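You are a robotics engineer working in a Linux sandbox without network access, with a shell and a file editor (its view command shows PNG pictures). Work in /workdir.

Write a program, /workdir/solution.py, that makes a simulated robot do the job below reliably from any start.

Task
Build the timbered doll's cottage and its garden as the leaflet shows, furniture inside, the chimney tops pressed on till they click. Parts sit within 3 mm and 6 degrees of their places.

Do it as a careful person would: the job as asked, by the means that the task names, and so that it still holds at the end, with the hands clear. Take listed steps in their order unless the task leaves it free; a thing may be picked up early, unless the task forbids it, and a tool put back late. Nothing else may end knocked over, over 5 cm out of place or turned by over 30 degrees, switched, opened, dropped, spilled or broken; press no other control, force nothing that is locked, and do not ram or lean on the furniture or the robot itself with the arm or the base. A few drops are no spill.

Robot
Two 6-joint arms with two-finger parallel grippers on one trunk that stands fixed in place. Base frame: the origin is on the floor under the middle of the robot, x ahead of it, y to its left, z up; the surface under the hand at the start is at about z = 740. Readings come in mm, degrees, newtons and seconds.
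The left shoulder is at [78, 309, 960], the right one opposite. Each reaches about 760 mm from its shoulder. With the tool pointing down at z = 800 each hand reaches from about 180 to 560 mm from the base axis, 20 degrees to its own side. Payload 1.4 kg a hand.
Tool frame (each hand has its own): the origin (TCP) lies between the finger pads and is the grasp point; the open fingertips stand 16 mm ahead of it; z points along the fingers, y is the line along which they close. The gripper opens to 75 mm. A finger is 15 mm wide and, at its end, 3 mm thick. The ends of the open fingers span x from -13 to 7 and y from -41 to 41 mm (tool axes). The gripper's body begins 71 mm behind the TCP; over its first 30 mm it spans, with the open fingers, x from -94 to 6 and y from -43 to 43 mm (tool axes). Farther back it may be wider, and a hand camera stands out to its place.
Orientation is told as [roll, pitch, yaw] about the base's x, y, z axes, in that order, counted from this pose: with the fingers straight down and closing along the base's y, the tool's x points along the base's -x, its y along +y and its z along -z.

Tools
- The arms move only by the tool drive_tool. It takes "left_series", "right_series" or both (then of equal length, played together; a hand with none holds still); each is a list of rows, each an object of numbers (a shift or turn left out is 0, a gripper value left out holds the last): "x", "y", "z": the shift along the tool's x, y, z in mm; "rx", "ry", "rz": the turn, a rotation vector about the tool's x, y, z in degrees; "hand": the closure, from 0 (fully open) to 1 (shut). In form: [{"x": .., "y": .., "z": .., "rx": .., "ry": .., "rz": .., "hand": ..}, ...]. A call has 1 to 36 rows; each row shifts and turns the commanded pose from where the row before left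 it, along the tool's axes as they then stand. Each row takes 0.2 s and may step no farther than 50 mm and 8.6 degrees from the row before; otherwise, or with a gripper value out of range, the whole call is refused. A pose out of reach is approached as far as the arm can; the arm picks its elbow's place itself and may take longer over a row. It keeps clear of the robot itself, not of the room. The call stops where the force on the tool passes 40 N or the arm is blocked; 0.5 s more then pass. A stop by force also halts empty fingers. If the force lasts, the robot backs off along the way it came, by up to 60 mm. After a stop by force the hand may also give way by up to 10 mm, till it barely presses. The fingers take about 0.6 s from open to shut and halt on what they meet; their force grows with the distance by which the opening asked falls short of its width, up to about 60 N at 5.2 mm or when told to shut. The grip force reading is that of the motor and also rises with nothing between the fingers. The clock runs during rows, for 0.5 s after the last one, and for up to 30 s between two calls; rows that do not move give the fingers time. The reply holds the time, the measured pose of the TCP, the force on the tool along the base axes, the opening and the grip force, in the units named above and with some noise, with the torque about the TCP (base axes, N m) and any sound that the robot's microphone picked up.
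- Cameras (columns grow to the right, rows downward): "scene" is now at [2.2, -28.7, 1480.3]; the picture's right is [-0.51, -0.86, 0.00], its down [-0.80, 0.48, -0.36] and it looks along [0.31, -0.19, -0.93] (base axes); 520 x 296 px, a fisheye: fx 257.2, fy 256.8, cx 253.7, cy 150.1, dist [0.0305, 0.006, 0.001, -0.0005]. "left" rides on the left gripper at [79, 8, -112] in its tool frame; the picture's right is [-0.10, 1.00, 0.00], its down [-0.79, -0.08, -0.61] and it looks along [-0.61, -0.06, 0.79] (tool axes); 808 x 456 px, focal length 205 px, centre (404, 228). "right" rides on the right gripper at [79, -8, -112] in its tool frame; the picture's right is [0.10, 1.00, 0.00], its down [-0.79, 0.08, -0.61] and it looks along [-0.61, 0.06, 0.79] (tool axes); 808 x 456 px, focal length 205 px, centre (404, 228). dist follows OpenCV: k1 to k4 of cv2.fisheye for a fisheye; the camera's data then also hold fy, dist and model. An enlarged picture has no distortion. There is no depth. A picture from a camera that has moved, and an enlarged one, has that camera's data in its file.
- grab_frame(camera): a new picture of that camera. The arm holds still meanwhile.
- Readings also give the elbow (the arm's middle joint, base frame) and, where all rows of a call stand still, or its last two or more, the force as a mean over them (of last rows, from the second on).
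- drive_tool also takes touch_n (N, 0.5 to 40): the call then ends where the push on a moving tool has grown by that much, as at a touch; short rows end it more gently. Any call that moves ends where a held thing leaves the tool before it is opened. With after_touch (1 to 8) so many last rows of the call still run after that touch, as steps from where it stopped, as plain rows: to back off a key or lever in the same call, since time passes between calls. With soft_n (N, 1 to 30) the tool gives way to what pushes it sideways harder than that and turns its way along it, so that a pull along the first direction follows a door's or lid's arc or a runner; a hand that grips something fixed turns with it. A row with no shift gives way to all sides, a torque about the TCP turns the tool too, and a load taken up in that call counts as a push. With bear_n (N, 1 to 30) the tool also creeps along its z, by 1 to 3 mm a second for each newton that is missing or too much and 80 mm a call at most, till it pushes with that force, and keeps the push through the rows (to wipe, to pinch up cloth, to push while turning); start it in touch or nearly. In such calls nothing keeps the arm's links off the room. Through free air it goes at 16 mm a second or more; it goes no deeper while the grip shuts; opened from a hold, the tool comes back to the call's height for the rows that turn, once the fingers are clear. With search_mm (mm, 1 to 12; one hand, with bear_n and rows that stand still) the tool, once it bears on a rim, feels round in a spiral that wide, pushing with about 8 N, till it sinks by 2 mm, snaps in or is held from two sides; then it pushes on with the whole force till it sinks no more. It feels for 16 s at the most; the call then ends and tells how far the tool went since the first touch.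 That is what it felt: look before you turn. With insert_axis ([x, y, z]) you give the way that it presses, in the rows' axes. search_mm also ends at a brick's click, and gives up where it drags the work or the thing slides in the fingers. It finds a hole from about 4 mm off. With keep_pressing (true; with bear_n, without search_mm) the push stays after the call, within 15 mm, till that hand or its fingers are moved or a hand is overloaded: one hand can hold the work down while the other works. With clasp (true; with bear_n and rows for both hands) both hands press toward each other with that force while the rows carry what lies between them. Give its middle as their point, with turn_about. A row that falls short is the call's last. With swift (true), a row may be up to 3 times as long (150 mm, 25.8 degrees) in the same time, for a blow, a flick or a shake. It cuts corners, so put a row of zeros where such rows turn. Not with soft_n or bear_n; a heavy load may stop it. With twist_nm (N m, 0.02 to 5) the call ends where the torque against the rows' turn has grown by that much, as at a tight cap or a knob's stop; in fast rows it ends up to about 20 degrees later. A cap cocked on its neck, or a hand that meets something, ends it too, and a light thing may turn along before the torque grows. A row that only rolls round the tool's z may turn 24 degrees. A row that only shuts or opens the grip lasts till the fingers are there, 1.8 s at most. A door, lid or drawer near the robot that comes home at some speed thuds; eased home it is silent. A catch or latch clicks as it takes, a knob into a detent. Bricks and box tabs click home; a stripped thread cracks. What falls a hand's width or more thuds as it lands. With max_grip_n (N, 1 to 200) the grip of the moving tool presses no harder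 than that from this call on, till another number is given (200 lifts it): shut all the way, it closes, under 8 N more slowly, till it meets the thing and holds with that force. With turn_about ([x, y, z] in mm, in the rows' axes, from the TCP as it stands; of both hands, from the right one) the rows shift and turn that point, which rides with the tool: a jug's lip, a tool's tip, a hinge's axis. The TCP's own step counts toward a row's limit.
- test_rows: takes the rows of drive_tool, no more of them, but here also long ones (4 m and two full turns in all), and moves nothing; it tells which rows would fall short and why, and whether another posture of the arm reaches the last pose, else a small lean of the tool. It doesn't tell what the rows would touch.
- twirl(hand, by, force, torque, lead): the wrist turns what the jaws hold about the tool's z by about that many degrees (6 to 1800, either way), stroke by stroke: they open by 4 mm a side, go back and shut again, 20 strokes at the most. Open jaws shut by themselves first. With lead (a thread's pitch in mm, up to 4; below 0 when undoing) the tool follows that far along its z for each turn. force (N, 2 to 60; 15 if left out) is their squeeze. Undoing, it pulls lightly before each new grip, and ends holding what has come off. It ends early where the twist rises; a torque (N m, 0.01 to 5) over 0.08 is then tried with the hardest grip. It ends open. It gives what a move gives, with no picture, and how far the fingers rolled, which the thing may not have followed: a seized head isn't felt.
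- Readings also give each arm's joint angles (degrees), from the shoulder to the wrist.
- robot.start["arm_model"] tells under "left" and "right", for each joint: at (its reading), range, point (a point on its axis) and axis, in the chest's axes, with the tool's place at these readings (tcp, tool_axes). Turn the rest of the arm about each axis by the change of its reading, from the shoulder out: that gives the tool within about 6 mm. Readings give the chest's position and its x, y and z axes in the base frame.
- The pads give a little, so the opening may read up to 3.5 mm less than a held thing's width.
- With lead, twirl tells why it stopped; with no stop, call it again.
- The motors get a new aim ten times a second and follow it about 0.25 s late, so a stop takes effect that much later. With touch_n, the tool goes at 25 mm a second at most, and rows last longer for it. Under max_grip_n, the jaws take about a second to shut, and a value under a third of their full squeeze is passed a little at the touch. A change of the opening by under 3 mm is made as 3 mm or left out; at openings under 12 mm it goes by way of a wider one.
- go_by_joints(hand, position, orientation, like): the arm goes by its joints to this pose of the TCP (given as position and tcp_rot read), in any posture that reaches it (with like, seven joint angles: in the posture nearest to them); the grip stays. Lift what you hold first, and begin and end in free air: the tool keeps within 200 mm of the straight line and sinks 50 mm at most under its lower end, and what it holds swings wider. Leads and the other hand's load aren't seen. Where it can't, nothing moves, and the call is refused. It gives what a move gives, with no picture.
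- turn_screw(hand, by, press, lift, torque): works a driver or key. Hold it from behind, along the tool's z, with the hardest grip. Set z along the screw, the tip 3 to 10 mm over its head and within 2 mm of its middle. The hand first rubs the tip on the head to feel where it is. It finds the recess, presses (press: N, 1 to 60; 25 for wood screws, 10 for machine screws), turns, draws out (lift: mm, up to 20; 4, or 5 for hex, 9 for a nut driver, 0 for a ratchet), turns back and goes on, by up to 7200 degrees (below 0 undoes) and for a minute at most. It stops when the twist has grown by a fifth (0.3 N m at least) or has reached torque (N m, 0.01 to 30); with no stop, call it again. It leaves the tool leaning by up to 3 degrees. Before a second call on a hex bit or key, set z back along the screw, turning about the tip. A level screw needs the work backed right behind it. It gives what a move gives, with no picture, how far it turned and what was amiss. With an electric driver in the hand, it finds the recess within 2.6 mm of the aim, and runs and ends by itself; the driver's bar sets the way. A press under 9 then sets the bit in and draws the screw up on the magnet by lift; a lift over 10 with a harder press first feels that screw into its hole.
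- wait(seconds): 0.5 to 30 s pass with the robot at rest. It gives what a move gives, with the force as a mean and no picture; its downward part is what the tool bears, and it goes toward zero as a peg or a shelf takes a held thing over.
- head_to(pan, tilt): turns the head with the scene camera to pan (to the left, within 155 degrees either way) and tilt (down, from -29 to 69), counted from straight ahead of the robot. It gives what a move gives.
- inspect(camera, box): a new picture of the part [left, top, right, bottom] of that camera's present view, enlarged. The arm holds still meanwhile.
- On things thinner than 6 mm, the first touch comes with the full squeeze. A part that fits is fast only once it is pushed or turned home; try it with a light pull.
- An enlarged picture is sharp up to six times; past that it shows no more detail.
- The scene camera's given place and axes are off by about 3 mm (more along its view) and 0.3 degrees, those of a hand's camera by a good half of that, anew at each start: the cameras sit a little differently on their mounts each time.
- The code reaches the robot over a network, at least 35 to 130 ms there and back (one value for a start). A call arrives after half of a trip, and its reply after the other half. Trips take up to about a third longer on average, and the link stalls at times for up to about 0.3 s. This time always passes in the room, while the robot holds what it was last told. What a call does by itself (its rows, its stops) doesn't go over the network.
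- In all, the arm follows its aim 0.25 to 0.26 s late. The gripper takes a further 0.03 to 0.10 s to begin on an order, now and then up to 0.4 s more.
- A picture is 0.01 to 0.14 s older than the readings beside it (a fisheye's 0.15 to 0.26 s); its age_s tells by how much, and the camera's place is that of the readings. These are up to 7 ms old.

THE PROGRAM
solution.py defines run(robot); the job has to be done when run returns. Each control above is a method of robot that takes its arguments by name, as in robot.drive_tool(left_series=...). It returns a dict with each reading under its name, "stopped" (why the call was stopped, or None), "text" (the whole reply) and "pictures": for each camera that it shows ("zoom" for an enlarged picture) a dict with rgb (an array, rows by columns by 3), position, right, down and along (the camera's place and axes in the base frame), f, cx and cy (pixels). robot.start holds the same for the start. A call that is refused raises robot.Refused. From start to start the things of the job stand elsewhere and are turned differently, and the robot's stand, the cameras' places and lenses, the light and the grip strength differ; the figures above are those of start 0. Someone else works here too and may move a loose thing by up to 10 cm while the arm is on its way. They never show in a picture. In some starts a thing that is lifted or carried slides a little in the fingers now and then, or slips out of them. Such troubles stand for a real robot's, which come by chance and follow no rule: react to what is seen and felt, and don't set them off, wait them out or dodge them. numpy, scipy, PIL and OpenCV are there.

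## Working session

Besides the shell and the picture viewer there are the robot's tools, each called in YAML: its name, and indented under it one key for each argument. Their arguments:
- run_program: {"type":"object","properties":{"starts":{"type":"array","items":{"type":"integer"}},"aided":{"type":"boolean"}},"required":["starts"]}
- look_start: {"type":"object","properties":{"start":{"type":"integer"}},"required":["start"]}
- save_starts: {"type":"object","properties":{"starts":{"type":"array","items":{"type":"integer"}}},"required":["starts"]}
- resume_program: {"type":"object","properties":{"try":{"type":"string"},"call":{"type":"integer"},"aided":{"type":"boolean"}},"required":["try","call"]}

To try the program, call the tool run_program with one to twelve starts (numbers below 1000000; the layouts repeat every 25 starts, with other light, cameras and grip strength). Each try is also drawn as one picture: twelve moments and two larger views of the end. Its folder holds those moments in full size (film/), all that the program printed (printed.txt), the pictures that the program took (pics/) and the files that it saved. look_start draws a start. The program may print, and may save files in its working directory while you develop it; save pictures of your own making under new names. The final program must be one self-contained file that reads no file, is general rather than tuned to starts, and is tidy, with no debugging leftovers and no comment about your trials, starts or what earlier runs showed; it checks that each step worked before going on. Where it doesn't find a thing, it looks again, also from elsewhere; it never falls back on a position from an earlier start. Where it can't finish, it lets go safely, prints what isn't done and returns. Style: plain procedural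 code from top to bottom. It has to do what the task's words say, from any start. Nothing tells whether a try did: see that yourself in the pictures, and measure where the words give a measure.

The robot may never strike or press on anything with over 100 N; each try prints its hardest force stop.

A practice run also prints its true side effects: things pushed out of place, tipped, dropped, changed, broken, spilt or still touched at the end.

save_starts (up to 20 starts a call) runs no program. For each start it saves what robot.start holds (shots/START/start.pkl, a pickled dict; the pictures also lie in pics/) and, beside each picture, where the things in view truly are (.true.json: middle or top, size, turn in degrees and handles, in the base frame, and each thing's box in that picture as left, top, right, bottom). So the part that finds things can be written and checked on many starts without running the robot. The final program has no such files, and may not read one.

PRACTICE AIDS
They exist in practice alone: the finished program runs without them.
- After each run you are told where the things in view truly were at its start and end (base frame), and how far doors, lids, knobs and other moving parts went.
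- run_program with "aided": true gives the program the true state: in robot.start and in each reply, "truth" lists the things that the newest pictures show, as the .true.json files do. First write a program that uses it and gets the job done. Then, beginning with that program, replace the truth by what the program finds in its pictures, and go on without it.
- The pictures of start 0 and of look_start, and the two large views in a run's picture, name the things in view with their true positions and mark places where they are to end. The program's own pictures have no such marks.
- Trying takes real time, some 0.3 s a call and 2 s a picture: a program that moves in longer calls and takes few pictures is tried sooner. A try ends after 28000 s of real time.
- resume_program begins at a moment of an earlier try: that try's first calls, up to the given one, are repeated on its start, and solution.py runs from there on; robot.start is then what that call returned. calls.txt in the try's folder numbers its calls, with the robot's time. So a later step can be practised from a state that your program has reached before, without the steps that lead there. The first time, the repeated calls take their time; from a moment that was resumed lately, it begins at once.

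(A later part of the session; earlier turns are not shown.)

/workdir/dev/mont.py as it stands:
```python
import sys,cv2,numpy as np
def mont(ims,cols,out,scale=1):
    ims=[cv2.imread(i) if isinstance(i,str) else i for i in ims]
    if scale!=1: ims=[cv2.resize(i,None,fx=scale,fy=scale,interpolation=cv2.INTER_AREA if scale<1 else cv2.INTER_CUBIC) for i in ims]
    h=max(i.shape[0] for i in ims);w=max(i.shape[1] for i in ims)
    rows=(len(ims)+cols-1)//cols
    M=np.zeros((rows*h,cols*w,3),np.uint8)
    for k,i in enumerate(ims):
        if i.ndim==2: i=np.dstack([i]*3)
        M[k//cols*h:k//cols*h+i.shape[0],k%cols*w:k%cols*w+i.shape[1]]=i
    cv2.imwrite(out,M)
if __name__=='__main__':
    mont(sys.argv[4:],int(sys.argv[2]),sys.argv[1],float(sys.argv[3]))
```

```bash
cd /workdir; cat src/d_arm.py src/f_move.py
```

```text
# ---------------------------------------------------------------------------
# Arms: kinematics, and learning how the true hand differs from its readings
# ---------------------------------------------------------------------------

HANDS = ("left", "right")
JOINTS = [0, 1, 3, 4, 5, 6]
STRAIGHT_ELBOW = 38.0  # nearer to straight, the arm no longer follows its commands well
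# Unknowns of an arm: shift and tilt of its foot, and per joint its offset, sag and backlash,
# and the shift and turn of its camera on the mount.
FOOT, OFFSET, SAG, BACKLASH, MOUNT = (slice(k, k + 6) for k in range(0, 30, 6))
ARM_GUESS = np.r_[[0] * 12, 0, 0.04, 0.03, 0.35, 0.7, 0, 0.15, 0.04, 0.02, 0, 0.05, 0.04, [0] * 6]
ARM_DOUBT = np.r_[[12.0] * 3, [0.012] * 3, [2.0] * 6, 0.01, 0.03, 0.04, 0.15, 0.25, 0.01,
                  0.06, 0.03, 0.03, 0.03, 0.05, 0.05, [1.7] * 3, [0.003] * 3]
MODEL_NOISE = spread(0.3, 0.07)


def read_pose(reply, hand):
    R = Rotation.from_euler("xyz", reply[hand + "_tcp_rot"], degrees=True).as_matrix()
    return pose(reply[hand + "_position"], R @ DOWN)


def make_arm(start, hand):
    model = start["arm_model"][hand]
    chest = np.array([0.0, 0.0, np.round(start["chest position"][2])])
    u, _, vt = np.linalg.svd(np.array(model["tool_axes"]).T)
    arm = {"hand": hand, "at": np.array(model["at"])[JOINTS], "range": np.array(model["range"])[JOINTS],
           "points": np.array(model["point"])[JOINTS] + chest, "axes": unit(np.array(model["axis"])[JOINTS]),
           "tool": pose(model["tcp"] + chest, u @ vt)}
    arm.update(q=arm["at"].copy(), aim=arm["tool"], lean=np.zeros(6), kit=np.eye(4), held=None,
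               width=start[hand + "_gripper_width"], errors=ARM_GUESS.copy(), doubt=np.diag(ARM_DOUBT ** 2),
               mount=inverse(arm["tool"]) @ camera_pose(start["pictures"][hand]), bias=np.zeros(6), looked=np.zeros(6),
               lens=dict(make_view(start["pictures"][hand], None, []), image=None))
    square = np.array([0, 0, 90, 90, 90, 0.0])
    arm["tool"], arm["points"], arm["axes"] = chain(arm, square)
    arm["at"] = square
    return arm


def chain(arm, q):
    """The tool's pose and the joints' points and axes at the angles q, as the robot reckons them."""
    R, t = np.eye(3), np.zeros(3)
    points, axes = np.zeros((6, 3)), np.zeros((6, 3))
    for i, angle in enumerate(np.radians(q - arm["at"])):
        points[i], axes[i] = R @ arm["points"][i] + t, R @ arm["axes"][i]
        R = R @ rodrigues(arm["axes"][i] * angle)
        t = points[i] - R @ arm["points"][i]
    return pose(t, R) @ arm["tool"], points, axes


def reckoned(arm, q):
    """The tool's poses at many sets of angles, as the robot reckons them."""
    T = np.eye(4)
    for point, axis, angles in zip(arm["points"], arm["axes"], np.radians(q - arm["at"]).T):
        joint = np.tile(np.eye(4), (len(q), 1, 1))
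        joint[:, :3, :3] = Rotation.from_rotvec(np.outer(angles, axis)).as_matrix()
        T = T @ pose(point) @ joint @ pose(-point)
    return T @ arm["tool"]


def jacobian(point, points, axes):
    """The twist at a point per degree of each joint."""
    return np.radians(np.vstack([np.cross(axes, point - points).T, axes.T]))


def solve_joints(arm, T):
    """Joint angles for reckoned tool poses, elbow up, and how far the poses lie out of reach."""
    P, A = arm["points"], arm["axes"]
    whole = T @ inverse(arm["tool"])
    R = whole[..., :3, :3]
    wrist = R @ [P[5, 0], P[5, 1], P[4, 2]] + whole[..., :3, 3] - P[0]
    azimuth = np.arctan2(wrist[..., 1], wrist[..., 0])
    c, s = np.cos(azimuth)[..., None], np.sin(azimuth)[..., None]
    radial, across = c * R[..., 0, :] + s * R[..., 1, :], c * R[..., 1, :] - s * R[..., 0, :]
    pitch, swing = np.arctan2(radial[..., 2], R[..., 2, 2]), -np.arcsin(np.clip(across[..., 2], -1, 1))
    roll = np.arctan2(across[..., 0], across[..., 1])
    drop = P[3, 2] - P[4, 2]
    out = np.hypot(wrist[..., 0], wrist[..., 1]) + P[0, 0] + drop * np.sin(pitch) - P[1, 0]
    up = wrist[..., 2] + P[0, 2] + drop * np.cos(pitch) - P[1, 2]
    upper, fore = np.linalg.norm(P[2] - P[1]), np.linalg.norm(P[3] - P[2])
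    span = np.hypot(out, up)
    bend = np.arccos(np.clip((span ** 2 - upper ** 2 - fore ** 2) / (2 * upper * fore), -1, 1))
    shoulder = np.arctan2(out, up) - np.arctan2(fore * np.sin(bend), upper + fore * np.cos(bend))
    elbow = bend - np.arctan2(P[3, 0] - P[2, 0], P[3, 2] - P[2, 2])
    change = [azimuth * A[0, 2], shoulder, elbow, pitch - shoulder - elbow, swing * A[4, 0], roll * A[5, 2]]
    return arm["at"] + np.degrees(np.stack(change, -1)), span - upper - fore


def foot_of(arm, errors):
    return arm["kit"] @ turned(pose(errors[FOOT][:3]), rodrigues(errors[FOOT][3:]), arm["points"][0])


def true_chain(arm, q, lean, errors=None):
    """The tool's true pose in the kit's frame, with the joints' points, axes and loads."""
    errors = arm["errors"] if errors is None else errors
    T, P, A = chain(arm, q)
    weights = ((1, 12, P[1:3].mean(0)), (2, 10, P[2:4].mean(0)), (3, 6, P[4]), (5, 8, P[5] + 40 * T[:3, 2]))
    load = sum(newtons / 1000 * (np.cross(centre - P, -Z) * A).sum(1) * (np.arange(6) <= link)
               for link, newtons, centre in weights)
    T, P, A = chain(arm, q + errors[OFFSET] + errors[SAG] * load - errors[BACKLASH] * lean)
    foot = foot_of(arm, errors)
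    return foot @ T, apply(foot, P), A @ foot[:3, :3].T, load


def mount_of(arm, errors=None):
    return nudged(arm["mount"], (arm["errors"] if errors is None else errors)[MOUNT])


def camera_model(arm, q, errors):
    """The hand camera's true pose, and its derivative by the arm's unknowns."""
    T, P, A, load = true_chain(arm, q, arm["lean"], errors)
    camera = T @ mount_of(arm, errors)
    J = jacobian(camera[:3, 3], P, A)
    K, R, O = arm["kit"][:3, :3], T[:3, :3], np.zeros((3, 3))
    foot = np.block([[K, np.cross(K.T, camera[:3, 3] - P[0]).T], [O, K]])
    return camera, np.hstack([foot, J, J * load, -J * arm["lean"], np.block([[R, O], [O, R]])])


def learn_arm(arm, camera, cov, trusted):
    """A Kalman step: the camera was seen to be there. A surprise from a trusted view shakes the belief in the foot."""
    q, errors = arm["q"], arm["errors"]
    expected, H = camera_model(arm, q, errors)
    miss = twist_between(expected, camera)
    if trusted and miss @ np.linalg.solve(H @ arm["doubt"] @ H.T + cov, miss) > 25:
        arm["doubt"][:3, :3] += np.outer(miss[:3], miss[:3])
    for _ in range(3):
        expected, H = camera_model(arm, q, errors)
        gain = arm["doubt"] @ H.T @ np.linalg.inv(H @ arm["doubt"] @ H.T + cov)
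        errors = arm["errors"] + gain @ (twist_between(expected, camera) + H @ (errors - arm["errors"]))
    arm["errors"], arm["doubt"] = errors, arm["doubt"] - gain @ H @ arm["doubt"]


def rough_joints(arm, goals):
    """The readings at which the tool is near true poses, and a cost that is infinite out of reach."""
    q, beyond = solve_joints(arm, inverse(foot_of(arm, arm["errors"])) @ goals)
    q = q - arm["errors"][OFFSET]
    room = np.minimum(q - arm["range"][:, 0], arm["range"][:, 1] - q)
    room[..., 2] = np.minimum(room[..., 2], q[..., 2] - STRAIGHT_ELBOW)
    room[..., 4] -= 4
    cost = (np.clip(1 - (room - 6) / 16, 0, None) ** 2).sum(-1)
    return q, np.where((room.min(-1) > 6) & (beyond < 0), cost, np.inf)


def joints_for(arm, goal):
    """The readings at which the tool truly is at goal."""
    q = rough_joints(arm, goal)[0]
    return q - arm["errors"][SAG] * true_chain(arm, q, np.zeros(6))[3]


def torques(arm, q, force):
    T, P, A = chain(arm, q)
    return np.cross(A, T[:3, 3] - P) @ force / 1000


def tool_of(arm, force=None):
    """The tool's true pose. If it pushes with a force, the joints give behind their motors."""
    give = 0 if force is None else arm["errors"][SAG] * torques(arm, arm["q"], force)
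    return true_chain(arm, arm["q"] - give, arm["lean"])[0]


def note_joints(arm, q):
    arm["lean"] = np.clip(arm["lean"] + np.where(np.abs(q - arm["q"]) > 0.04, q - arm["q"], 0) / 0.15, -1, 1)
    arm["q"] = q


def read_joints(arm, reply):
    """The joint angles that best agree with all readings of a reply."""
    q = np.array(reply[arm["hand"] + "_joint angles"])[JOINTS]
    T, P, A = chain(arm, q)
    weight = np.r_[[1 / 0.12] * 3, [1 / 0.0012] * 3]
    J = np.vstack([jacobian(T[:3, 3], P, A) * weight[:, None], np.eye(6) / 0.05])
    miss = np.r_[twist_between(T, read_pose(reply, arm["hand"])) * weight, np.zeros(6)]
    return q + np.linalg.lstsq(J, miss, rcond=None)[0]


def rows_through(start, poses):
    """Rows of drive_tool that take the commanded pose from start through the poses."""
    rows = []
    for goal in poses:
        distance, angle = gap(start, goal)
        count = int(max(distance / 48, angle / 8.4)) + 1
        twist = twist_between(start, goal) / count
        for _ in range(count):
            local = np.r_[twist[:3] @ start[:3, :3], np.degrees(twist[3:] @ start[:3, :3])]
            rows.append(dict(zip(("x", "y", "z", "rx", "ry", "rz"), local.tolist())))
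            start = nudged(start, twist)
    return rows


# ---------------------------------------------------------------------------
# Moving
# ---------------------------------------------------------------------------

STIFFNESS = np.array([80, 80, 80, 20, 10, 10.0])  # of the joints, in newton metres per radian
SHOULDER_FRICTION = np.array([0, 0.7, 0, 0, 0, 0])  # degrees by which that joint trails its command
FULL_OPENING = 75.0
RUN_UP = 18.0  # the way that the joints need to settle into a steady descent


class Mishap(Exception):
    """A step did not go as planned and has to be thought over."""


def note_reply(job, reply):
    for hand, arm in job["arms"].items():
        note_joints(arm, read_joints(arm, reply))
        arm["width"], arm["force"] = reply[hand + "_gripper_width"], np.array(reply[hand + "_force"])
    job["reply"] = reply
    job["clicks"] += any(sound in reply["text"].lower() for sound in ("click", "snap"))


def is_astray(arm, mm, degrees):
    distance, angle = gap(arm["aim"], chain(arm, arm["q"])[0])
    return distance > mm or angle > degrees


def off_trunk(aim, width):
    """An aim, moved as little as need be to where the robot will let its hand go."""
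    if trunk_room(aim[None], np.array([width]))[0] >= 3:
        return aim
    moved = np.array([shifted(aim, distance * way) for distance in range(1, 26) for way in (X, Z)])
    return next(iter(moved[trunk_room(moved, np.full(len(moved), width)) >= 3]), aim)


def drive(job, hand, aims, still=1, opening=None, **options):
    """Takes the commanded pose through the aims, which are poses as the robot reckons them."""
    arm = job["arms"][hand]
    aims = [off_trunk(aim, arm["width"]) for aim in aims]
    rows = rows_through(arm["aim"], aims) + [{"x": 0.0} for _ in range(still)]
    if opening is not None:
        rows[0]["hand"] = float(np.clip(1 - opening / FULL_OPENING, 0, 1))
    arm["aim"] = aims[-1] if aims else arm["aim"]
    for first in range(0, len(rows), 36):
        note_reply(job, job["robot"].drive_tool(**{hand + "_series": rows[first:first + 36]}, **options))
        DEBUG_call(job, hand, len(rows))
        if job["reply"]["stopped"]:
            arm["aim"], arm["bias"] = chain(arm, arm["q"])[0], np.zeros(6)
            raise Mishap(f"the {hand} arm was stopped: {job['reply']['stopped']}")
        if "out of reach" in job["reply"]["text"] and (first + 36 < len(rows) or is_astray(arm, 9, 3)):
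            arm["aim"], arm["bias"] = chain(arm, arm["q"])[0], np.zeros(6)
            raise Mishap(f"the {hand} arm fell short of its aim")


def set_opening(job, hand, opening, **options):
    drive(job, hand, [], opening=opening, **options)


def eased(arm, a, b, pace):
    """Aims from the angles a to b that start and end gently, at most pace millimetres apart."""
    count = int(1.5 * max(np.linalg.norm((b - a) * LEVERS) / pace, np.abs(b - a).max() / 8)) + 1
    return [chain(arm, a + (b - a) * (3 - 2 * s) * s * s)[0] for s in np.arange(1, count + 1) / count]


def room_around(job, hand):
    arm = job["arms"][hand]
    return arm_clearance(arm, surroundings(job, hand), arm["q"], arm["width"], TRAVEL_ROOM, load_of(arm))


def get_clear(job, hand):
    """Draws a hand that is close among things back or up, whichever way gives it the most room."""
    arm, around, tool = job["arms"][hand], surroundings(job, hand), tool_of(job["arms"][hand])
    ways = [Z, -tool[:3, 2], unit(1.01 * Z - tool[:3, 2]), *unit(job["dice"].normal(0, 1, (12, 3)) + Z - tool[:3, 2])]
    steps = [joints_for(arm, shifted(tool, 35 * way)) - joints_for(arm, tool) for way in ways]
    steps += [np.array([0, -4.0, 0, 0, 0, 0]), 45 * unit((arm["park"] - arm["q"]) * LEVERS) / LEVERS]

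    def room_along(step):
        rooms = np.array([arm_clearance(arm, around, arm["q"] + share * step, arm["width"], 20, load_of(arm))
                          for share in (0.1, 0.25, 0.5, 0.75, 1)])
        beyond = np.maximum(arm["range"][:, 0] + 2 - arm["q"] - step, arm["q"] + step + 2 - arm["range"][:, 1]).max() > 0
        return rooms.sum() + 8 * np.minimum(rooms - 1, 0).sum() - 1000 * beyond

    drive(job, hand, eased(arm, arm["q"], arm["q"] + max(steps, key=room_along) - SHOULDER_FRICTION, 14))


def travel(job, hand, goal, opening=None):
    """Takes the arm to the angles goal through free air."""
    arm = job["arms"][hand]
    if np.abs(goal - arm["q"]).max() < 2 and opening is None:
        return
    path = plan_path(job, hand, goal)
    if path is None and room_around(job, hand) < TRAVEL_ROOM:
        get_clear(job, hand)
        path = plan_path(job, hand, goal)
    if path is None:
        raise Mishap(f"no clear way for the {hand} arm")
    path = [solve_joints(arm, arm["aim"])[0]] + path
    drive(job, hand, [T for a, b in zip(path, path[1:]) for T in eased(arm, a, b, 45 if arm["held"] else 70)], opening=opening)
    # The commanded pose is never told, and drifts from what the rows add up to: the readings draw it back.
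    arm["aim"] = nudged(arm["aim"], 0.25 * twist_between(arm["aim"], chain(arm, arm["q"])[0]))
    arm["bias"] = np.zeros(6)


def park(job, hand):
    travel(job, hand, job["arms"][hand]["park"])


def make_room(job, hand, tool):
    """Parks the other arm, unless it is well out of the way of a hand that goes to tool."""
    arm, around = job["arms"][hand], obstacles(arm_bodies(job["arms"][other_hand(hand)]))
    goal = joints_for(arm, tool)
    passed = [goal - [0, 12, 0, 0, 0, 0]] + [goal + share * (arm["q"] - goal) for share in (0, 0.2, 0.4, 0.6)]
    if any(arm_clearance(arm, around, q, FULL_OPENING, 50, load_of(arm)) < 40 for q in passed):
        park(job, other_hand(hand))


def aim_for(arm, tool, force=(0, 0, 0), heading=1):
    """The aim that holds the tool at a true pose and pushes with force, given how the arm has lately trailed.

    The heading is 1 if the shoulder sinks on the way there and -1 if it rises.
    """
    aim = nudged(chain(arm, joints_for(arm, tool) + heading * SHOULDER_FRICTION)[0], arm["bias"])
    if not np.any(force):
        return aim
    q = solve_joints(arm, aim)[0]
    return chain(arm, q + torques(arm, q, force) * (np.degrees(1 / STIFFNESS) + arm["errors"][SAG]))[0]


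def aims_through(arm, tools):
    shoulder = np.r_[arm["q"][1], [joints_for(arm, T)[1] for T in tools]]
    headings = np.clip(np.diff(shoulder) / 0.15, -1, 1)
    return [aim_for(arm, T, heading=heading) for T, heading in zip(tools, headings)]


def glide(job, hand, tools, **options):
    """Moves the tool through true poses."""
    drive(job, hand, aims_through(job["arms"][hand], tools), **options)


def line(a, b, step):
    """Poses from a to b, about step millimetres apart."""
    twist = twist_between(a, b)
    count = int(np.linalg.norm(twist[:3]) / step + np.degrees(np.linalg.norm(twist[3:])) / 6) + 1
    return [nudged(a, twist * (k + 1) / count) for k in range(count)]


def approach(job, hand, start, tool, gain=0.6):
    """Goes to start and on to tool at an even pace; learns from how far it ends from there, and returns that twist."""
    arm = job["arms"][hand]
    glide(job, hand, line(tool_of(arm), start, 10) + line(start, tool, 4.6))
    error = twist_between(tool_of(arm), tool)
    arm["bias"] = np.clip(arm["bias"] + gain * np.clip(error, -6, 6), *np.outer((-1, 1), [20] * 3 + [0.1] * 3))
    return error


def arrive(job, hand, tool, opening=None):
    """Takes the hand through free air to a true pose, coming down on it from above."""
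    make_room(job, hand, tool)
    travel(job, hand, joints_for(job["arms"][hand], tool) - [0, 3, 0, 0, 0, 0], opening)
    approach(job, hand, shifted(tool, RUN_UP * Z), tool, 0.9)


def relax(job, hand):
    """Takes the strain off an arm by commanding the pose that it is in."""
    arm = job["arms"][hand]
    drive(job, hand, [chain(arm, arm["q"])[0]], still=0)
```

```bash
cd /workdir; cat dev/lib.py | head -150; cat runs/048_start15/log.txt | cut -c1-220 | tail -120
```

```text
import glob,pickle,sys,time,os
for _k in('OMP','OPENBLAS','MKL'): os.environ[_k+'_NUM_THREADS']='1'
for _f in sorted(glob.glob('/workdir/src/[a-y]_*.py')): exec(compile(open(_f).read(),_f,'exec'))
cv2.setNumThreads(1);np.set_printoptions(precision=2,suppress=True,linewidth=160)
def render(view,bodies,step=1):
    w,h=view['size'];g=np.mgrid[0:h:step,0:w:step];px=np.c_[g[1].ravel(),g[0].ravel()].astype(float)
    out=np.concatenate([(lambda r:lit(r[1],r[2][:,2:]))(cast(bodies,view['T'][:3,3],rays(view,px[i:i+20000]))) for i in range(0,len(px),20000)])
    return out.reshape(g.shape[1:]+(3,))
def bgr(im,gamma=1): return np.ascontiguousarray((255*(np.clip(im,0,255)/255.)**gamma).astype(np.uint8)[...,::-1])
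def overlay(view,bodies,wanted=None,scale=2,gamma=.75,crop=None):
    im=cv2.resize(bgr(view['image'],gamma),None,fx=scale,fy=scale,interpolation=cv2.INTER_CUBIC)
    e=visible_edges(view,bodies,range(len(bodies)) if wanted is None else wanted,pitch=2,most=4000)
    if len(e['at']):
        px=project(view,edge_points(e,bodies))[0]
        off,q=edge_matches(view,e,px,3);r,w=pick_matches(off,q,np.zeros(len(px)),1.)
        for p,ww in zip(px,w):
            cv2.circle(im,tuple(int(v) for v in ((p+.5)*scale-.5)*16),12,(255,255,0) if ww>.1 else (255,0,255),-1,cv2.LINE_AA,4)
    if crop is not None:
        c=(project(view,np.array(crop[0],float))[0]*scale).astype(int);r=crop[1]
        im=cv2.getRectSubPix(im,(2*r,2*r),(float(c[0]),float(c[1])))
    return im
from mont import mont
def ortho(views,z,x0,x1,y0,y1,s=2.,grid=50):
    xs=np.arange(x1,x0,-1/s);ys=np.arange(y1,y0,-1/s)
    G=np.stack(np.broadcast_arrays(xs[:,None],ys[None,:],z),-1);out=np.zeros(G.shape,np.float32);best=np.zeros(G.shape[:2])
    for v in views:
        px,d=project(v,G);m=np.minimum(px,v['size']-1-px).min(-1);im=cv2.remap(v['image'],px.astype(np.float32),None,cv2.INTER_LINEAR)
        k=(m>best)&(d>0);out[k]=im[k];best[k]=m[k]
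    im=bgr(out,.8)
    if grid:
        for x in range(int(x0//grid+1)*grid,int(x1),grid): cv2.putText(im,str(x),(0,int((x1-x)*s)+4),0,.4,(255,0,0));cv2.line(im,(35,int((x1-x)*s)),(45,int((x1-x)*s)),(255,0,0))
        for y in range(int(y0//grid+1)*grid,int(y1),grid): cv2.putText(im,str(y),(int((y1-y)*s)-10,10),0,.4,(255,0,0));cv2.line(im,(int((y1-y)*s),14),(int((y1-y)*s),24),(255,0,0))
        for x in range(int(x0//grid+1)*grid,int(x1),grid):
            for y in range(int(y0//grid+1)*grid,int(y1),grid): cv2.drawMarker(im,(int((y1-y)*s),int((x1-x)*s)),(255,0,0),0,5)
    return im
def planeview(view,T,a,b,c,val,ra,rb,s=6.,grid=10,gamma=.6):
    """rectify on plane coord c=val of frame T; image right = axis a, image up = axis b"""
    u=np.arange(ra[0],ra[1],1/s);w=np.arange(rb[1],rb[0],-1/s);G=np.zeros((len(w),len(u),3));G[...,a]=u[None];G[...,b]=w[:,None];G[...,c]=val
    px=project(view,apply(T,G))[0];im=bgr(cv2.remap(view['image'],px.astype(np.float32),None,cv2.INTER_CUBIC),gamma)
    for x in range(int(ra[0]//grid+1)*grid,int(ra[1]),grid):
        cv2.putText(im,str(x),(int((x-ra[0])*s)-8,10),0,.35,(255,0,0))
        for y in range(int(rb[0]//grid+1)*grid,int(rb[1]),grid):
            cv2.drawMarker(im,(int((x-ra[0])*s),int((rb[1]-y)*s)),(0,0,255),0,4);cv2.putText(im,str(y),(0,int((rb[1]-y)*s)+4),0,.35,(255,0,0))
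    return im
exec(compile(open('/workdir/dev/debug.py').read(),'/workdir/dev/debug.py','exec'))
 871 resumed /workdir/runs/044_start15/job871.pkl
 871 pot goal  tilt 89 lean 0 cost 8.0 sunk 7
 871 SAVED held clock 1589 real 1 cpu 2
 879    held 0.87 ['0.56', '0.97'] [-0.17 -0.75 -1.44] [-0.67 -0.7  -0.02] sd [0.15 0.16 0.14]
 879    bearer 0.78 [ 0.33 -1.63  0.36] [  0.54   0.04 179.15]
 880    hover 1.28 -2.07
 881    hover 0.54 0.17
 883    held 0.82 ['0.62', '0.96'] [0.84 1.39 0.81] [0.01 0.08 0.08] sd [0.16 0.17 0.14]
 883    bearer 0.73 [ 0.48 -1.65  0.43] [  0.09  -0.02 179.13]
 883    aligned 1.28 0.90
 884    hover 1.29 -2.63
 885    hover 0.96 0.81
 886    hover 0.81 -1.85
 887    hover 0.72 0.55
 889    held 0.81 ['0.62', '0.96'] [ 0.32  0.43 -0.68] [0.16 0.02 0.15] sd [0.16 0.16 0.14]
 889    bearer 0.74 [ 0.48 -1.67  0.43] [  0.09  -0.   179.16]
 889    aligned 1.27 -0.13
 890    hover 1.00 1.71
 891    hover 1.42 1.56
 892    hover 0.78 0.46
 893    hover 1.31 -2.60
 894    hover 1.06 -1.90
 895    hover 0.68 -0.05
 897    held 0.82 ['0.58', '0.96'] [-0.4  -0.74  0.2 ] [ 0.2  -0.15  0.02] sd [0.16 0.17 0.14]
 897    bearer 0.72 [ 0.54 -1.65  0.35] [ -0.06  -0.13 179.16]
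 897    aligned 0.23 0.21
 898    lowered to 7 errors 0.71 0.56 [-1.   0.2  4. ]
 898    entered 0.71 0.56
 904    placed 0.71 off 1.76 angle 0.30 [ 0.65 -2.63  1.85]
 905 pot press [(np.float64(14.6), 'right', 30), (np.float64(14.6), 'right', 30), (np.float64(14.6), 'right', 30), (np.float64(14.6), 'right', 30)]
 911    last look 0.71 [-0.23  0.48  0.25] [ 0.18 -0.33  0.01]
 913    close_on [0.74 1.16 0.19] [-0.   -0.38 -0.23]
 914    close_on [-0.18 -1.75 -2.08] [-0.05  0.31 -0.14]
 915    close_on [ 1.06 -1.4   0.43] [ 0.1  -0.19 -0.06]
 916    close_on [ 2.95 -0.65  1.86] [ 0.12 -0.29 -0.05]
 917    grip 10.6 12 57.8
 917 SAVED held clock 1670 real 52 cpu 12
 918    pressed 2 [ 1.44  0.05 -0.01] [ 0.04 -0.32 -0.26] give [0.15 0.14 0.43] bias [ 0.44 -0.11] F [3.4 1.1 5.3] 0
 919    pressed 4 [ 1.18  0.19 -0.26] [-0.01 -0.24 -0.17] give [0.3  0.28 0.86] bias [-0.5  -0.25] F [-5.4 -2.1  2.9] 0
 920    pressed 6 [ 1.31  0.37 -0.19] [ 0.06 -0.29 -0.14] give [0.45 0.42 1.29] bias [-1.55 -0.55] F [-0.9 -0.8  6.2] 0
 921    pressed 8 [ 1.79  0.09 -0.17] [ 0.03 -0.41 -0.19] give [0.61 0.56 1.72] bias [-2.98 -0.63] F [1.9 0.2 9.5] 0
 922    pressed 10 [ 2.14  0.11 -0.24] [ 0.02 -0.56 -0.22] give [0.77 0.69 2.16] bias [-4.69 -0.71] F [ 2.9  1.4 12.6] 0
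 923    pressed 12 [ 2.06  0.38 -0.76] [ 0.14 -0.66 -0.18] give [0.92 0.84 2.59] bias [-6.34 -1.02] F [-1.  -0.4 13.5] 0
 924    pressed 14 [ 2.13  0.47 -1.08] [ 0.19 -0.74 -0.12] give [1.08 0.98 3.03] bias [-8.04 -1.4 ] F [-2.2 -1.  13.3] 0
 925    pressed 16 [ 2.41  0.37 -0.95] [ 0.18 -0.86 -0.14] give [1.24 1.11 3.46] bias [-9.97 -1.69] F [ 1.2  0.1 17.1] 0
 926    REPLY right None ['heard: snap']
 926    pressed 18 [ 1.73  0.48 -1.59] [ 0.04 -0.86 -0.19] give [1.39 1.24 3.88] bias [-11.35  -2.07] F [ 0.5 -1.  19.4] 1
 927    pressed 15 [ 1.26  0.28 -1.85] [ 0.04 -0.77 -0.18] give [1.16 1.04 3.23] bias [-12.36  -2.3 ] F [-3.2 -1.8 14.8] 1
 928    pressed 12 [ 1.51  0.16 -1.32] [ 0.1  -0.85 -0.2 ] give [0.94 0.84 2.59] bias [-13.57  -2.43] F [ 1.2  0.4 13.7] 1
 929    pressed 9 [ 0.64  0.16 -1.61] [ 0.1  -0.55 -0.13] give [0.69 0.64 1.94] bias [-14.08  -2.55] F [-4.4 -2.4  6.6] 1
 930    pressed 6 [ 0.25  0.03 -1.64] [ 0.03 -0.39 -0.13] give [0.46 0.42 1.29] bias [-14.28  -2.58] F [-4.9 -2.3  2.9] 1
 931    pressed 3 [-0.89 -0.68 -0.9 ] [-0.21  0.24 -0.14] give [0.22 0.21 0.64] bias [-13.57  -2.03] F [-6.4 -2.1  0.1] 1
 932    pressed 2 [-1.18 -0.6  -0.62] [-0.22  0.23 -0.13] give [0.15 0.14 0.42] bias [-12.63  -1.55] F [4.3 1.2 3.8] 1
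 933    pressed 1 [-2.   -0.65 -0.59] [-0.27  0.46 -0.03] give [0.07 0.07 0.21] bias [-11.03  -1.03] F [-3.6 -2.4  0.1] 1
 937    bearer 0.61 [-0.47 -0.34 -0.66] [  0.33  -0.14 179.21]
 938 SAVED pot clock 1689 real 71 cpu 13
 944        704 q 1.96 shown 1.91 found 0.87 [-151.9 -261.2    5.5] [-0.17  0.98  0.04] 27
 944        659 q 1.84 shown 1.95 found 0.62 [-144.94 -274.49    6.11] [-0.17 -0.98 -0.04] 27
 944        705 q 1.96 shown 1.92 found 0.77 [-151.89 -261.22    5.47] [-0.1   0.99  0.04] 27
 944    examined pot 2 (np.float64(0.7127261700170793), np.float64(0.12770118355605656))
 944 pot take right w12.0 tilt 28 lean 0 total 9.2 at [-152. -261.    5.] then goal tilt 60 lean 0 cost 4.5 sunk 7
 949    last look 0.66 [-0.12  0.02  0.03] [ 0.02  0.01 -0.28]
 951    close_on [-0.64  3.3  -0.11] [-0.05  0.13  0.32]
 952    close_on [-0.8   0.2   0.13] [-0.04 -0.01  0.46]
 953    grip 10.6 12 58.3
 954 pot goal  tilt 60 lean 0 cost 4.5 sunk 7
 954 SAVED held clock 1718 real 87 cpu 17
 963    searched in hand 0.53 -> 0.24 (np.float64(3.4793767147966834), np.float64(13.860879721706933))
 963    held 0.53 ['0.70', '0.92'] [-1.14 -2.65 -1.84] [ 0.04 -0.03 -0.61] sd [0.24 0.65 0.2 ]
 963    bearer 0.66 [-1.48 -3.39 -0.67] [ -0.71  -0.03 179.07]
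 964    hover 2.01 -0.93
 965    hover 0.59 -1.15
 967    held 0.65 ['0.38', '0.92'] [-0.21  1.62  0.86] [-0.22  0.54 -0.07] sd [0.26 0.45 0.17]
 967    bearer 0.65 [-1.63 -1.07  0.29] [  0.27   0.   179.06]
 967    aligned 0.35 -1.25
 968    lowered to 7 errors 1.10 0.16 [ 0.2 -0.6  3.8]
 968    entered 1.10 0.16
 974    placed 0.74 off 2.21 angle 0.37 [-0.17 -0.24  1.63]
 975 pot press [(np.float64(14.2), 'right', 30), (np.float64(14.2), 'right', 30), (np.float64(14.2), 'right', 30), (np.float64(14.3), 'right', 30)]
 980    last look 0.86 [0.16 0.1  0.37] [0.21 0.15 0.02]
 982    close_on [-3.63  5.05 -3.59] [-0.31  0.74  0.24]
 983    close_on [-0.08  1.73  0.03] [-0.08 -0.28  0.11]
 984    close_on [-0.49 -1.31 -1.64] [-0.29  0.25 -0.09]
 985    close_on [ 1.78 -0.43  2.78] [ 0.06 -0.65 -0.15]
 986    grip 10.8 12 58.4
 986 SAVED held clock 1768 real 121 cpu 24
 987    pressed 2 [ 0.63 -0.07 -0.2 ] [-0.03 -0.17 -0.01] give [0.14 0.17 0.44] bias [-0.09  3.71] F [4.5 1.3 6.1] 1
 988    pressed 4 [ 0.73  0.06 -0.44] [-0.02 -0.11 -0.08] give [0.27 0.34 0.87] bias [-0.67  3.67] F [-3.6 -0.6  5.1] 1
 989    pressed 6 [ 0.88 -0.07 -0.99] [-0.04 -0.13 -0.09] give [0.41 0.5  1.3 ] bias [-1.37  3.73] F [-5.3 -1.7  6.2] 1
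 990    pressed 8 [ 1.2  -0.23 -0.86] [-0.04 -0.26 -0.12] give [0.55 0.67 1.74] bias [-2.33  3.91] F [-2.1 -0.5  8.8] 1
 991    pressed 10 [ 1.15  0.02 -1.55] [-0.02 -0.45 -0.12] give [0.7  0.84 2.17] bias [-3.26  3.89] F [-4.9 -2.7  8.4] 1
 992    pressed 12 [ 1.37  0.33 -1.42] [ 0.07 -0.52 -0.07] give [0.84 1.   2.61] bias [-4.35  3.63] F [-2.6 -0.9 12.4] 1
 993    pressed 14 [ 1.35  0.5  -1.57] [ 0.06 -0.56 -0.05] give [0.98 1.17 3.04] bias [-5.43  3.23] F [ 1.5 -0.9 15.8] 1
 994    pressed 16 [ 1.82  0.31 -1.73] [ 0.13 -0.83 -0.07] give [1.14 1.34 3.49] bias [-6.89  2.98] F [-1.2 -0.8 18. ] 1
 995    pressed 18 [ 1.45  0.79 -1.72] [ 0.11 -0.7  -0.02] give [1.26 1.5  3.91] bias [-8.05  2.35] F [-2.6 -0.7 18.1] 1
 996    REPLY right None ['heard: snap']
 996    pressed 20 [ 0.6   0.34 -2.22] [-0.02 -0.56  0.01] give [1.38 1.65 4.31] bias [-8.53  2.08] F [-4.1 -1.4 20. ] 2
 997    pressed 17 [ 0.71  0.39 -2.24] [ 0.01 -0.53 -0.04] give [1.18 1.41 3.68] bias [-9.09  1.77] F [-0.4 -0.8 17.1] 2
 998    pressed 14 [ 1.01  0.54 -1.84] [ 0.01 -0.52 -0.04] give [0.97 1.17 3.04] bias [-9.9   1.34] F [ 2.1 -0.4 17.1] 2
 999    pressed 11 [ 0.76  0.84 -1.39] [-0.03 -0.13  0.06] give [0.74 0.92 2.38] bias [-10.51   0.66] F [ 2.5  0.5 12.2] 2
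1000    pressed 8 [ 0.37  0.86 -1.37] [-0.03  0.06  0.02] give [0.53 0.67 1.73] bias [-10.81  -0.03] F [-2.6 -0.4  6.8] 2
1001    pressed 5 [ 0.3   1.01 -1.59] [0.1  0.1  0.07] give [0.33 0.43 1.08] bias [-11.05  -0.84] F [0.9 0.2 6.4] 2
1002    pressed 3 [-0.35  0.86 -1.97] [ 0.23 -0.24  0.2 ] give [0.21 0.26 0.65] bias [-10.77  -1.53] F [-0.2  0.4  4.8] 2
1003    pressed 2 [-0.53  0.68 -1.76] [ 0.21 -0.22  0.13] give [0.14 0.17 0.44] bias [-10.34  -2.07] F [0.9 0.3 3.3] 2
1004    pressed 1 [-0.99  0.5  -1.65] [ 0.23 -0.07  0.14] give [0.07 0.09 0.22] bias [-9.55 -2.47] F [-1.5 -0.5  1.7] 2
1008    bearer 0.66 [-1.54  0.84  1.25] [  0.86   0.57 178.74]
1009 SAVED pot clock 1788 real 146 cpu 25
1009 END cpu 25 real 146
```

```bash
cd /workdir; cat src/g_look.py; grep -n "def goal_of" -B12 -A14 src/e_*.py; cat dev/debug.py
```

```text
# ---------------------------------------------------------------------------
# Looking
# ---------------------------------------------------------------------------

UNSEEN = [(shape([block(TABLE_FRONT, 135, -500, 500, 0, 85, MASK)], 999), np.eye(4))]  # where parts not yet found may be


def scenery(job, without=()):
    """The kit as far as it is known; the fixed bodies come first."""
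    return FIXED + part_bodies(job, without)


def robot_masks(job, hands=HANDS):
    return [body for hand in hands for body in arm_bodies(job["arms"][hand])] + [(TRUNK_MASK, inverse(job["kit"]))]


def set_gain(view, bodies):
    """Estimates the picture's brightness and colour cast from the known bodies in it."""
    pixels = np.mgrid[5:view["size"][0]:18, 5:view["size"][1]:18].reshape(2, -1).T.astype(float)
    depth, colour, normal = cast(bodies + view["masks"], view["T"][:3, 3], rays(view, pixels))
    known = np.isfinite(depth) & (colour[:, 0] > 0)
    if known.sum() > 20:
        view["gain"] = np.median(sample(view, pixels[known]) / lit(colour, normal[:, 2:])[known], axis=0).clip(0.15, 4)


def zoom_box(pixels, size, least):
    """A box of the picture around pixels, shaped like least and no smaller."""
    pixels = np.clip(pixels, 0, size)
    half = np.minimum(np.array(least) / 2 * max(1.0, (np.ptp(pixels, axis=0) / least).max()), size / 2)
    middle = np.clip((pixels.min(0) + pixels.max(0)) / 2, half, size - half)
    return [int(v) for v in np.r_[middle - half, middle + half]]


def hand_picture(job, hand, points=None):
    """A view from a hand's camera, enlarged around points if there are any, as the arm's model places it."""
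    arm = job["arms"][hand]
    T = camera_model(arm, arm["q"], arm["errors"])[0]
    if points is None:
        return make_view(job["robot"].grab_frame(camera=hand)["pictures"][hand], T, robot_masks(job))
    wide = dict(arm["lens"], T=T)
    box = zoom_box(project(wide, points)[0], wide["size"], wide["size"] / 6)
    return make_view(job["robot"].inspect(camera=hand, box=box)["pictures"]["zoom"], T, robot_masks(job))


def look(job, hand, points=None):
    """Takes a view with a hand's camera and places it by the fixed or built-in things in it, which teaches the arm's model.

    From a new place, a whole view goes before an enlarged one.
    """
    arm, whole = job["arms"][hand], points is None
    if whole:
        arm["looked"] = arm["q"]
    elif np.linalg.norm((arm["q"] - arm["looked"]) * LEVERS) > 70:
        look(job, hand)
    view, bodies = hand_picture(job, hand, points), scenery(job)
    H = camera_model(arm, arm["q"], arm["errors"])[1]
    cov = H @ arm["doubt"] @ H.T + MODEL_NOISE
    set_gain(view, bodies)
    blur = view["f"] * (np.sqrt(np.trace(cov[:3, :3])) / 250 + np.sqrt(np.trace(cov[3:, 3:])))
    fits = []
    for search in (int(min(40, 2 * blur)) if blur > 5 else 0, 30)[:1 + whole]:
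        if not fits or fits[0][2] < 0.7:
            fits.append(fit([view], bodies, range(len(FIXED)), view["T"], cov + spread(3, 1), True, (8, 5, 3, 2)[not search:], search))
    T, sure, view["found"] = max(fits, key=lambda result: result[2])
    trusted, built = whole, sum(part["done"] for part in job["parts"])
    if view["found"] <= 0.6 and built:
        fits += [fit([view], bodies, range(len(FIXED) + built), view["T"], cov + spread(2, 0.2), True, (8, 5, 3, 2), search)
                 for search in (0, 30)]
        trusted, (T, sure, view["found"]) = True, max(fits, key=lambda result: result[2])
    DEBUG_look(hand, view, T, sure)
    if view["found"] > 0.55:
        learn_arm(arm, T, sure + MODEL_NOISE, trusted and view["found"] > 0.7)
        expected = camera_model(arm, arm["q"], arm["errors"])[0]
        view["T"] = nudged(T, sure @ np.linalg.solve(sure + H @ arm["doubt"] @ H.T + MODEL_NOISE, twist_between(T, expected)))
        set_gain(view, bodies)
    return view


def fisheye_pixels(picture, points):
    local = apply(inverse(camera_pose(picture)), points)
    radius = np.hypot(local[..., 0], local[..., 1]) + 1e-9
    angle = np.arctan2(radius, local[..., 2])
    bent = angle * (1 + sum(k * angle ** (2 * n + 2) for n, k in enumerate(picture["dist"])))
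    return [picture["cx"], picture["cy"]] + local[..., :2] * (bent / radius)[..., None] * [picture["f"], picture["fy"]]


def scene_picture(job, points):
    """An enlarged view of points from the head's camera."""
    wide = job["overview"]
    pixels = fisheye_pixels(wide, apply(job["kit"] @ inverse(job["eye"]), points))
    box = zoom_box(pixels, np.array(np.shape(wide["rgb"])[1::-1]), (86, 86))
    picture = job["robot"].inspect(camera="scene", box=box)["pictures"]["zoom"]
    view = make_view(picture, job["eye"] @ inverse(job["kit"]) @ camera_pose(picture), [])
    set_gain(view, scenery(job))
    return view


def box_corners(low, high):
    return np.array([(x, y, z) for x in (low[0], high[0]) for y in (low[1], high[1]) for z in (low[2], high[2])], float)


def find_kit(job, pan):
    """Finds the lawn, and by it the kit's frame; tells whether that is sure."""
    robot = job["robot"]
    note_reply(job, robot.head_to(pan=pan, tilt=60))
    job["overview"] = wide = robot.grab_frame(camera="scene")["pictures"]["scene"]
    grid = np.stack(np.meshgrid(np.arange(150, 900, 3.0), np.arange(-500, 500, 3.0), [762.0], indexing="ij"), -1)[:, :, 0]
    plan = cv2.remap(np.asarray(wide["rgb"], np.float32), fisheye_pixels(wide, grid).astype(np.float32), None, cv2.INTER_LINEAR)
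    green = np.log(plan[..., 1] + 10) - np.log(plan[..., [0, 2]] + 10).mean(-1)
    lawn = (green > np.median(green) + 0.2).astype(np.float32)
    score = 2 * cv2.boxFilter(lawn, -1, (83, 57), normalize=False) - cv2.boxFilter(lawn, -1, (95, 69), normalize=False)
    job["kit"] = pose(grid[np.unravel_index(score.argmax(), score.shape)] + [28, 0, -LAWN_Z])
    view = scene_picture(job, box_corners((-200, -180, 0), (70, 180, 70)))
    T, _, found = fit([view], FIXED, range(len(FIXED)), view["T"], spread(15, 1.5), True, (8, 5, 3, 2), 20)
    job["kit"] = job["kit"] @ view["T"] @ inverse(T)
    for arm in job["arms"].values():
        arm["kit"] = inverse(job["kit"])
    DEBUG("kit %.2f" % found, job["kit"][:3, 3])
    return found > 0.4


def view_candidates(arm, target):
    """Tool poses from which the hand's camera sees target above its fingers, and the camera's places."""
    azimuth, elevation, distance, roll = (a.ravel() for a in np.meshgrid(
        np.arange(0, 360, 15), (25, 40, 55, 70, 85), (170, 230, 300, 380), np.arange(0, 360, 30)))
    frames = Rotation.from_euler("ZYZ", np.c_[azimuth, 90 + elevation, roll], degrees=True).as_matrix()
    places = target - frames[:, :, 2] * distance[:, None]
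    tools = []
    for raised in (-14, -30):
        cameras = np.tile(np.eye(4), (len(frames), 1, 1))
        cameras[:, :3, :3], cameras[:, :3, 3] = frames @ turn(X, raised), places
        tools.append(cameras @ inverse(mount_of(arm)))
    return np.concatenate(tools), np.tile(places, (2, 1))


def go_to_view(job, hand, points, dislike, keep_off=(), subject=None):
    """Takes a hand to where its camera sees points; dislike rates directions from them. Tells whether it could."""
    arm, target = job["arms"][hand], points.mean(0)
    tools, places = view_candidates(arm, target)
    q, cost = rough_joints(arm, tools)
    away = np.linalg.norm(places - target, axis=1)
    cost = cost + dislike(unit(places - target)) + (away / 300) ** 2 + np.linalg.norm((q - arm["q"]) * LEVERS, axis=1) / 900
    cost[(tools[:, 2, 3] < 40) | (away < 1.3 * np.ptp(points, axis=0).max())] = np.inf
    around = tuple(np.concatenate(pair) for pair in zip(surroundings(job, hand), obstacles([(AROUND_LEAFLET, np.eye(4)), *keep_off])))
    others = scenery(job, [subject]) + robot_masks(job, [other_hand(hand)])
    options = []
    for k in np.argsort(cost)[:400]:
        if cost[k] == np.inf or options and cost[k] > min(options)[0] or len(options) > 40:
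            break
        if arm_clearance(arm, around, q[k], arm["width"], 30, load_of(arm)) >= 25:
            hidden = (1 - cast(others, places[k], points - places[k])[0]) * away[k] > 3
            options.append((cost[k] + 5 * hidden.mean(), k))
    for _, k in sorted(options)[:3]:
        if plan_path(job, hand, q[k]) is not None:
            travel(job, hand, q[k])
            return True
    return False


def from_direction(direction):
    return lambda directions: 8 * (1 - directions @ unit(direction))


def calibrate_mount(job, hand):
    """Finds how the camera sits on the hand, from the open fingers in its picture."""
    arm = job["arms"][hand]
    fingers = list(zip(FINGER_SHAPES, finger_poses(np.eye(4), arm["width"])))
    view = hand_picture(job, hand, apply(tool_of(arm), box_corners((-10, -50, -25), (10, 50, 22))))
    view.update({"T": arm["mount"], "masks": [(PALM_MASK, np.eye(4))]})
    T, _, found = fit([view], fingers, (0, 1), arm["mount"], spread(2, 0.02), True, (12, 8, 5, 3), 20)
    if found > 0.4:
        arm["mount"] = T
        arm["doubt"][MOUNT, MOUNT] = spread(0.3, 0.17)


def calibrate_arm(job, hand):
    """Looks at the cottage's base from several sides, till the arm's model foretells what is seen."""
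    side = 1 if hand == "left" else -1
    base = box_corners((-110, -125, LAWN_Z), (55, 125, LAWN_Z + 5))
    for direction in ((-0.5, 0.3, 1), (-1, 0.2, 0.8), (-0.3, 1, 0.8), (-0.7, -0.3, 1), (-0.7, 0.7, 0.6), (0, 0.3, 1)):
        if go_to_view(job, hand, base, from_direction(np.multiply(direction, (1, side, 1))), UNSEEN):
            look(job, hand, base)
src/e_plan.py-23-
src/e_plan.py-24-
src/e_plan.py-25-def arm_bodies(arm, q=None):
src/e_plan.py-26-    T, P, A, _ = true_chain(arm, arm["q"] if q is None else q, arm["lean"])
src/e_plan.py-27-    return ([(PALM_MASK, T)] + list(zip(FINGER_MASKS, finger_poses(T, arm["width"])))
src/e_plan.py-28-            + list(zip(LINK_MASKS, link_poses(T, P, A))))
src/e_plan.py-29-
src/e_plan.py-30-
src/e_plan.py-31-def part_pose(job, part):
src/e_plan.py-32-    return tool_of(job["arms"][part["hand"]]) @ part["in hand"] if part["hand"] else part["T"]
src/e_plan.py-33-
src/e_plan.py-34-
src/e_plan.py:35:def goal_of(job, part):
src/e_plan.py-36-    """Where a part belongs, given how the part that takes it has come to sit."""
src/e_plan.py-37-    if part["kind"] not in BEARERS:
src/e_plan.py-38-        return part["goal"]
src/e_plan.py-39-    bearer = bearer_of(job, part)
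src/e_plan.py-40-    nominal = min(variants(KINDS[bearer["kind"]], bearer["goal"]), key=lambda T: gap(T, bearer["T"])[1])
src/e_plan.py-41-    return bearer["T"] @ inverse(nominal) @ part["goal"]
src/e_plan.py-42-
src/e_plan.py-43-
src/e_plan.py-44-def bearer_of(job, part):
src/e_plan.py-45-    return next((other for other in job["parts"] if other["kind"] == BEARERS.get(part["kind"])), None)
src/e_plan.py-46-
src/e_plan.py-47-
src/e_plan.py-48-def part_bodies(job, without=()):
src/e_plan.py-49-    """The parts that are known to be somewhere; those that are built in come first."""
# executed inside lib's namespace
STATE={'calls':0,'job':None,'log':None,'t0':time.time(),'pics':True}
class Counting:
    def __init__(s,r): s.r=r;s.start=r.start;s.Refused=r.Refused
    def __getattr__(s,n):
        f=getattr(s.r,n)
        def g(*a,**k):
            STATE['calls']+=1
            if STATE['calls']>STATE.get('limit',1600): DEBUG('LIMIT');raise SystemExit
            return f(*a,**k)
        return g
def DEBUG(*a):
    if STATE['log'] is None: print(*a);return
    print('%4d'%STATE['calls'],*a,file=STATE['log'],flush=True)
def DEBUG_call(job,hand,n):
    r=job['reply'];a=job['arms'][hand]
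    extra=[l for l in r['text'].split('\n') if not l.startswith(('stops so far','clock','left_','right_','chest','head','left joints','right joints'))]
    if extra or r['stopped']: DEBUG('   REPLY',hand,r['stopped'],extra)
    if STATE['log']: print(STATE['calls'],r['clock'],hand,n,tool_of(a)[:3,3],'q',a['q'],'dq',solve_joints(a,a['aim'])[0]-a['q'],'lag',twist_between(chain(a,a['q'])[0],a['aim'])[:3],'F',a['force'],'w',a['width'],file=STATE['moves'],flush=True)
def _shapes():
    d={'K'+k:v['shape'] for k,v in KINDS.items()}
    for nm,L in (('F',[f for f,_ in FIXED]),('FM',FINGER_MASKS),('FS',FINGER_SHAPES),('L',LINK_MASKS),('P',[PALM_MASK,TRUNK,TRUNK_MASK])):
        d.update({nm+str(i):f for i,f in enumerate(L)})
    return d
_make_view=make_view
def make_view(picture,T,masks): return dict(_make_view(picture,T,masks),call=STATE['calls'])
def DEBUG_view(views,bodies,part,tag):
    if not STATE['pics'] or STATE['log'] is None: return
    views=views if isinstance(views,list) else [views];names={id(f):n for n,f in _shapes().items()}
    os.makedirs('dbg',exist_ok=True)
    pickle.dump({'views':[{k:([(names[id(f)],T) for f,T in v] if k=='masks' else v) for k,v in w.items() if k not in('image','evidence','level')} for w in views],'bodies':[(names[id(f)],T) for f,T in bodies],'kind':part['kind'],'T':part['T'],'tag':tag,'first':STATE.get('first',0)},
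       open('dbg/%04d_%s_%s.pkl'%(STATE['calls'],part['kind'].replace(' ',''),tag),'wb'))
def picture_files(run):
    calls=[int(l.split()[0]) for l in open(run+'/calls.txt') if 'inspect' in l or 'grab_frame' in l]
    fs=sorted((f for f in glob.glob(run+'/pics/*.png') if not os.path.basename(f).startswith('000')),key=lambda f:int(os.path.basename(f).split('_')[0]))
    return dict(zip(calls[::-1],fs[::-1]))
def load_case(path):
    c=pickle.load(open(path,'rb'));S=_shapes();run=os.path.dirname(os.path.dirname(os.path.abspath(path)))
    c['bodies']=[(S[n],T) for n,T in c['bodies']]
    for v in c['views']:
        v['masks']=[(S[n],T) for n,T in v.get('masks',[])]
        v['image']=cv2.GaussianBlur(cv2.imread(picture_files(run)[v['call']])[...,::-1].astype(np.float32),(0,0),.7)
    return c
def case_picture(c,T=None,scale=1,full=False):
    B=c['bodies']+[(KINDS[c['kind']]['shape'],c['T'] if T is None else T)]
    return [overlay(v,B,None if full else [len(B)-1],scale=scale) for v in c['views']]
def DEBUG_save(job,tag):
    if STATE['log'] is None or (tag!='held' and STATE['calls']==STATE.get('first')): return
    DEBUG('SAVED',tag,'clock %.0f real %.0f cpu %.0f'%(job['reply']['clock'],time.time()-STATE['t0'],time.process_time()))
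    pickle.dump({k:v for k,v in job.items() if k not in('robot','ground','overview')},open('job%d.pkl'%STATE['calls'],'wb'))
    if STATE.get('stop')==tag or (STATE.get('stop')=='pots' and sum(p['done'] for p in job['parts'])>=16): raise SystemExit
def DEBUG_leg(job,part,L):
    tl=lambda T:np.degrees(np.arccos(-T[2,2]))
    if L is None: DEBUG(part['kind'],'NO LEG');DEBUG_save(job,'held');return
    n=L.get('then',L)
    DEBUG(part['kind'],L['to'],('%s w%.1f tilt %.0f lean %.0f total %.1f at %s then %s'%(L['hand'],L['width'],tl(L['tool']),L['lean'],L['total'],part['T'][:3,3].round(),n['to']) if L['to']=='take' else ''),
      ('tilt %.0f lean %.0f cost %.1f sunk %s'%(tl(n['tool']),n['lean'],n['cost'],n.get('sunk')) if n['to']!='hand' else ''))
    if L['to']!='take': DEBUG_save(job,'held')
def dev_run(robot,resume=None,stop=None,body=None,limit=1600):
    STATE.update(limit=limit,log=open('log.txt','w'),moves=open('moves.txt','w'),stop=stop,t0=time.time());robot=Counting(robot)
    try:
        if resume and robot.start['clock']>1:
            cands=[]
            for run,call in resume:
                f=glob.glob('/workdir/runs/%s/job%d.pkl'%(run if '_' in run else run+'*',call))[0];job=pickle.load(open(f,'rb'));cands.append((abs(job['reply']['clock']-robot.start['clock']),f,call,job))
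            _,f,call,job=min(cands,key=lambda c:c[0])
            for part in job['parts']: part.setdefault('tried',[]);part.setdefault('examined',False);part.setdefault('doubted',False)
            STATE['calls']=STATE['first']=call;job['robot']=robot;DEBUG('resumed',f)
        else:
            job=new_job(robot);get_bearings(job)
        (body or build)(job)
        builtins.print('left:',[p['kind'] for p in job['parts'] if not p['done']])
    except SystemExit: pass
    DEBUG('END cpu %.0f real %.0f'%(time.process_time(),time.time()-STATE['t0']))

def DEBUG_trace(e):
    import traceback
    if not isinstance(e,Mishap): DEBUG('TRACE',traceback.format_exc())
def DEBUG_look(hand,view,T,sure):
    d=twist_between(view['T'],T)
    if STATE['log']: print(STATE['calls'],'LOOK',hand,'f %.0f found %.2f'%(view['f'],view['found']),d[:3],np.degrees(d[3:]),'sd',np.sqrt(np.diag(sure))[:3],file=STATE['moves'],flush=True)
import builtins
def print(*a,**k):
    if STATE['log'] is not None and 'file' not in k: return builtins.print('%4d'%STATE['calls'],'PRINT',*a,file=STATE['log'],flush=True)
    builtins.print(*a,**k)
```

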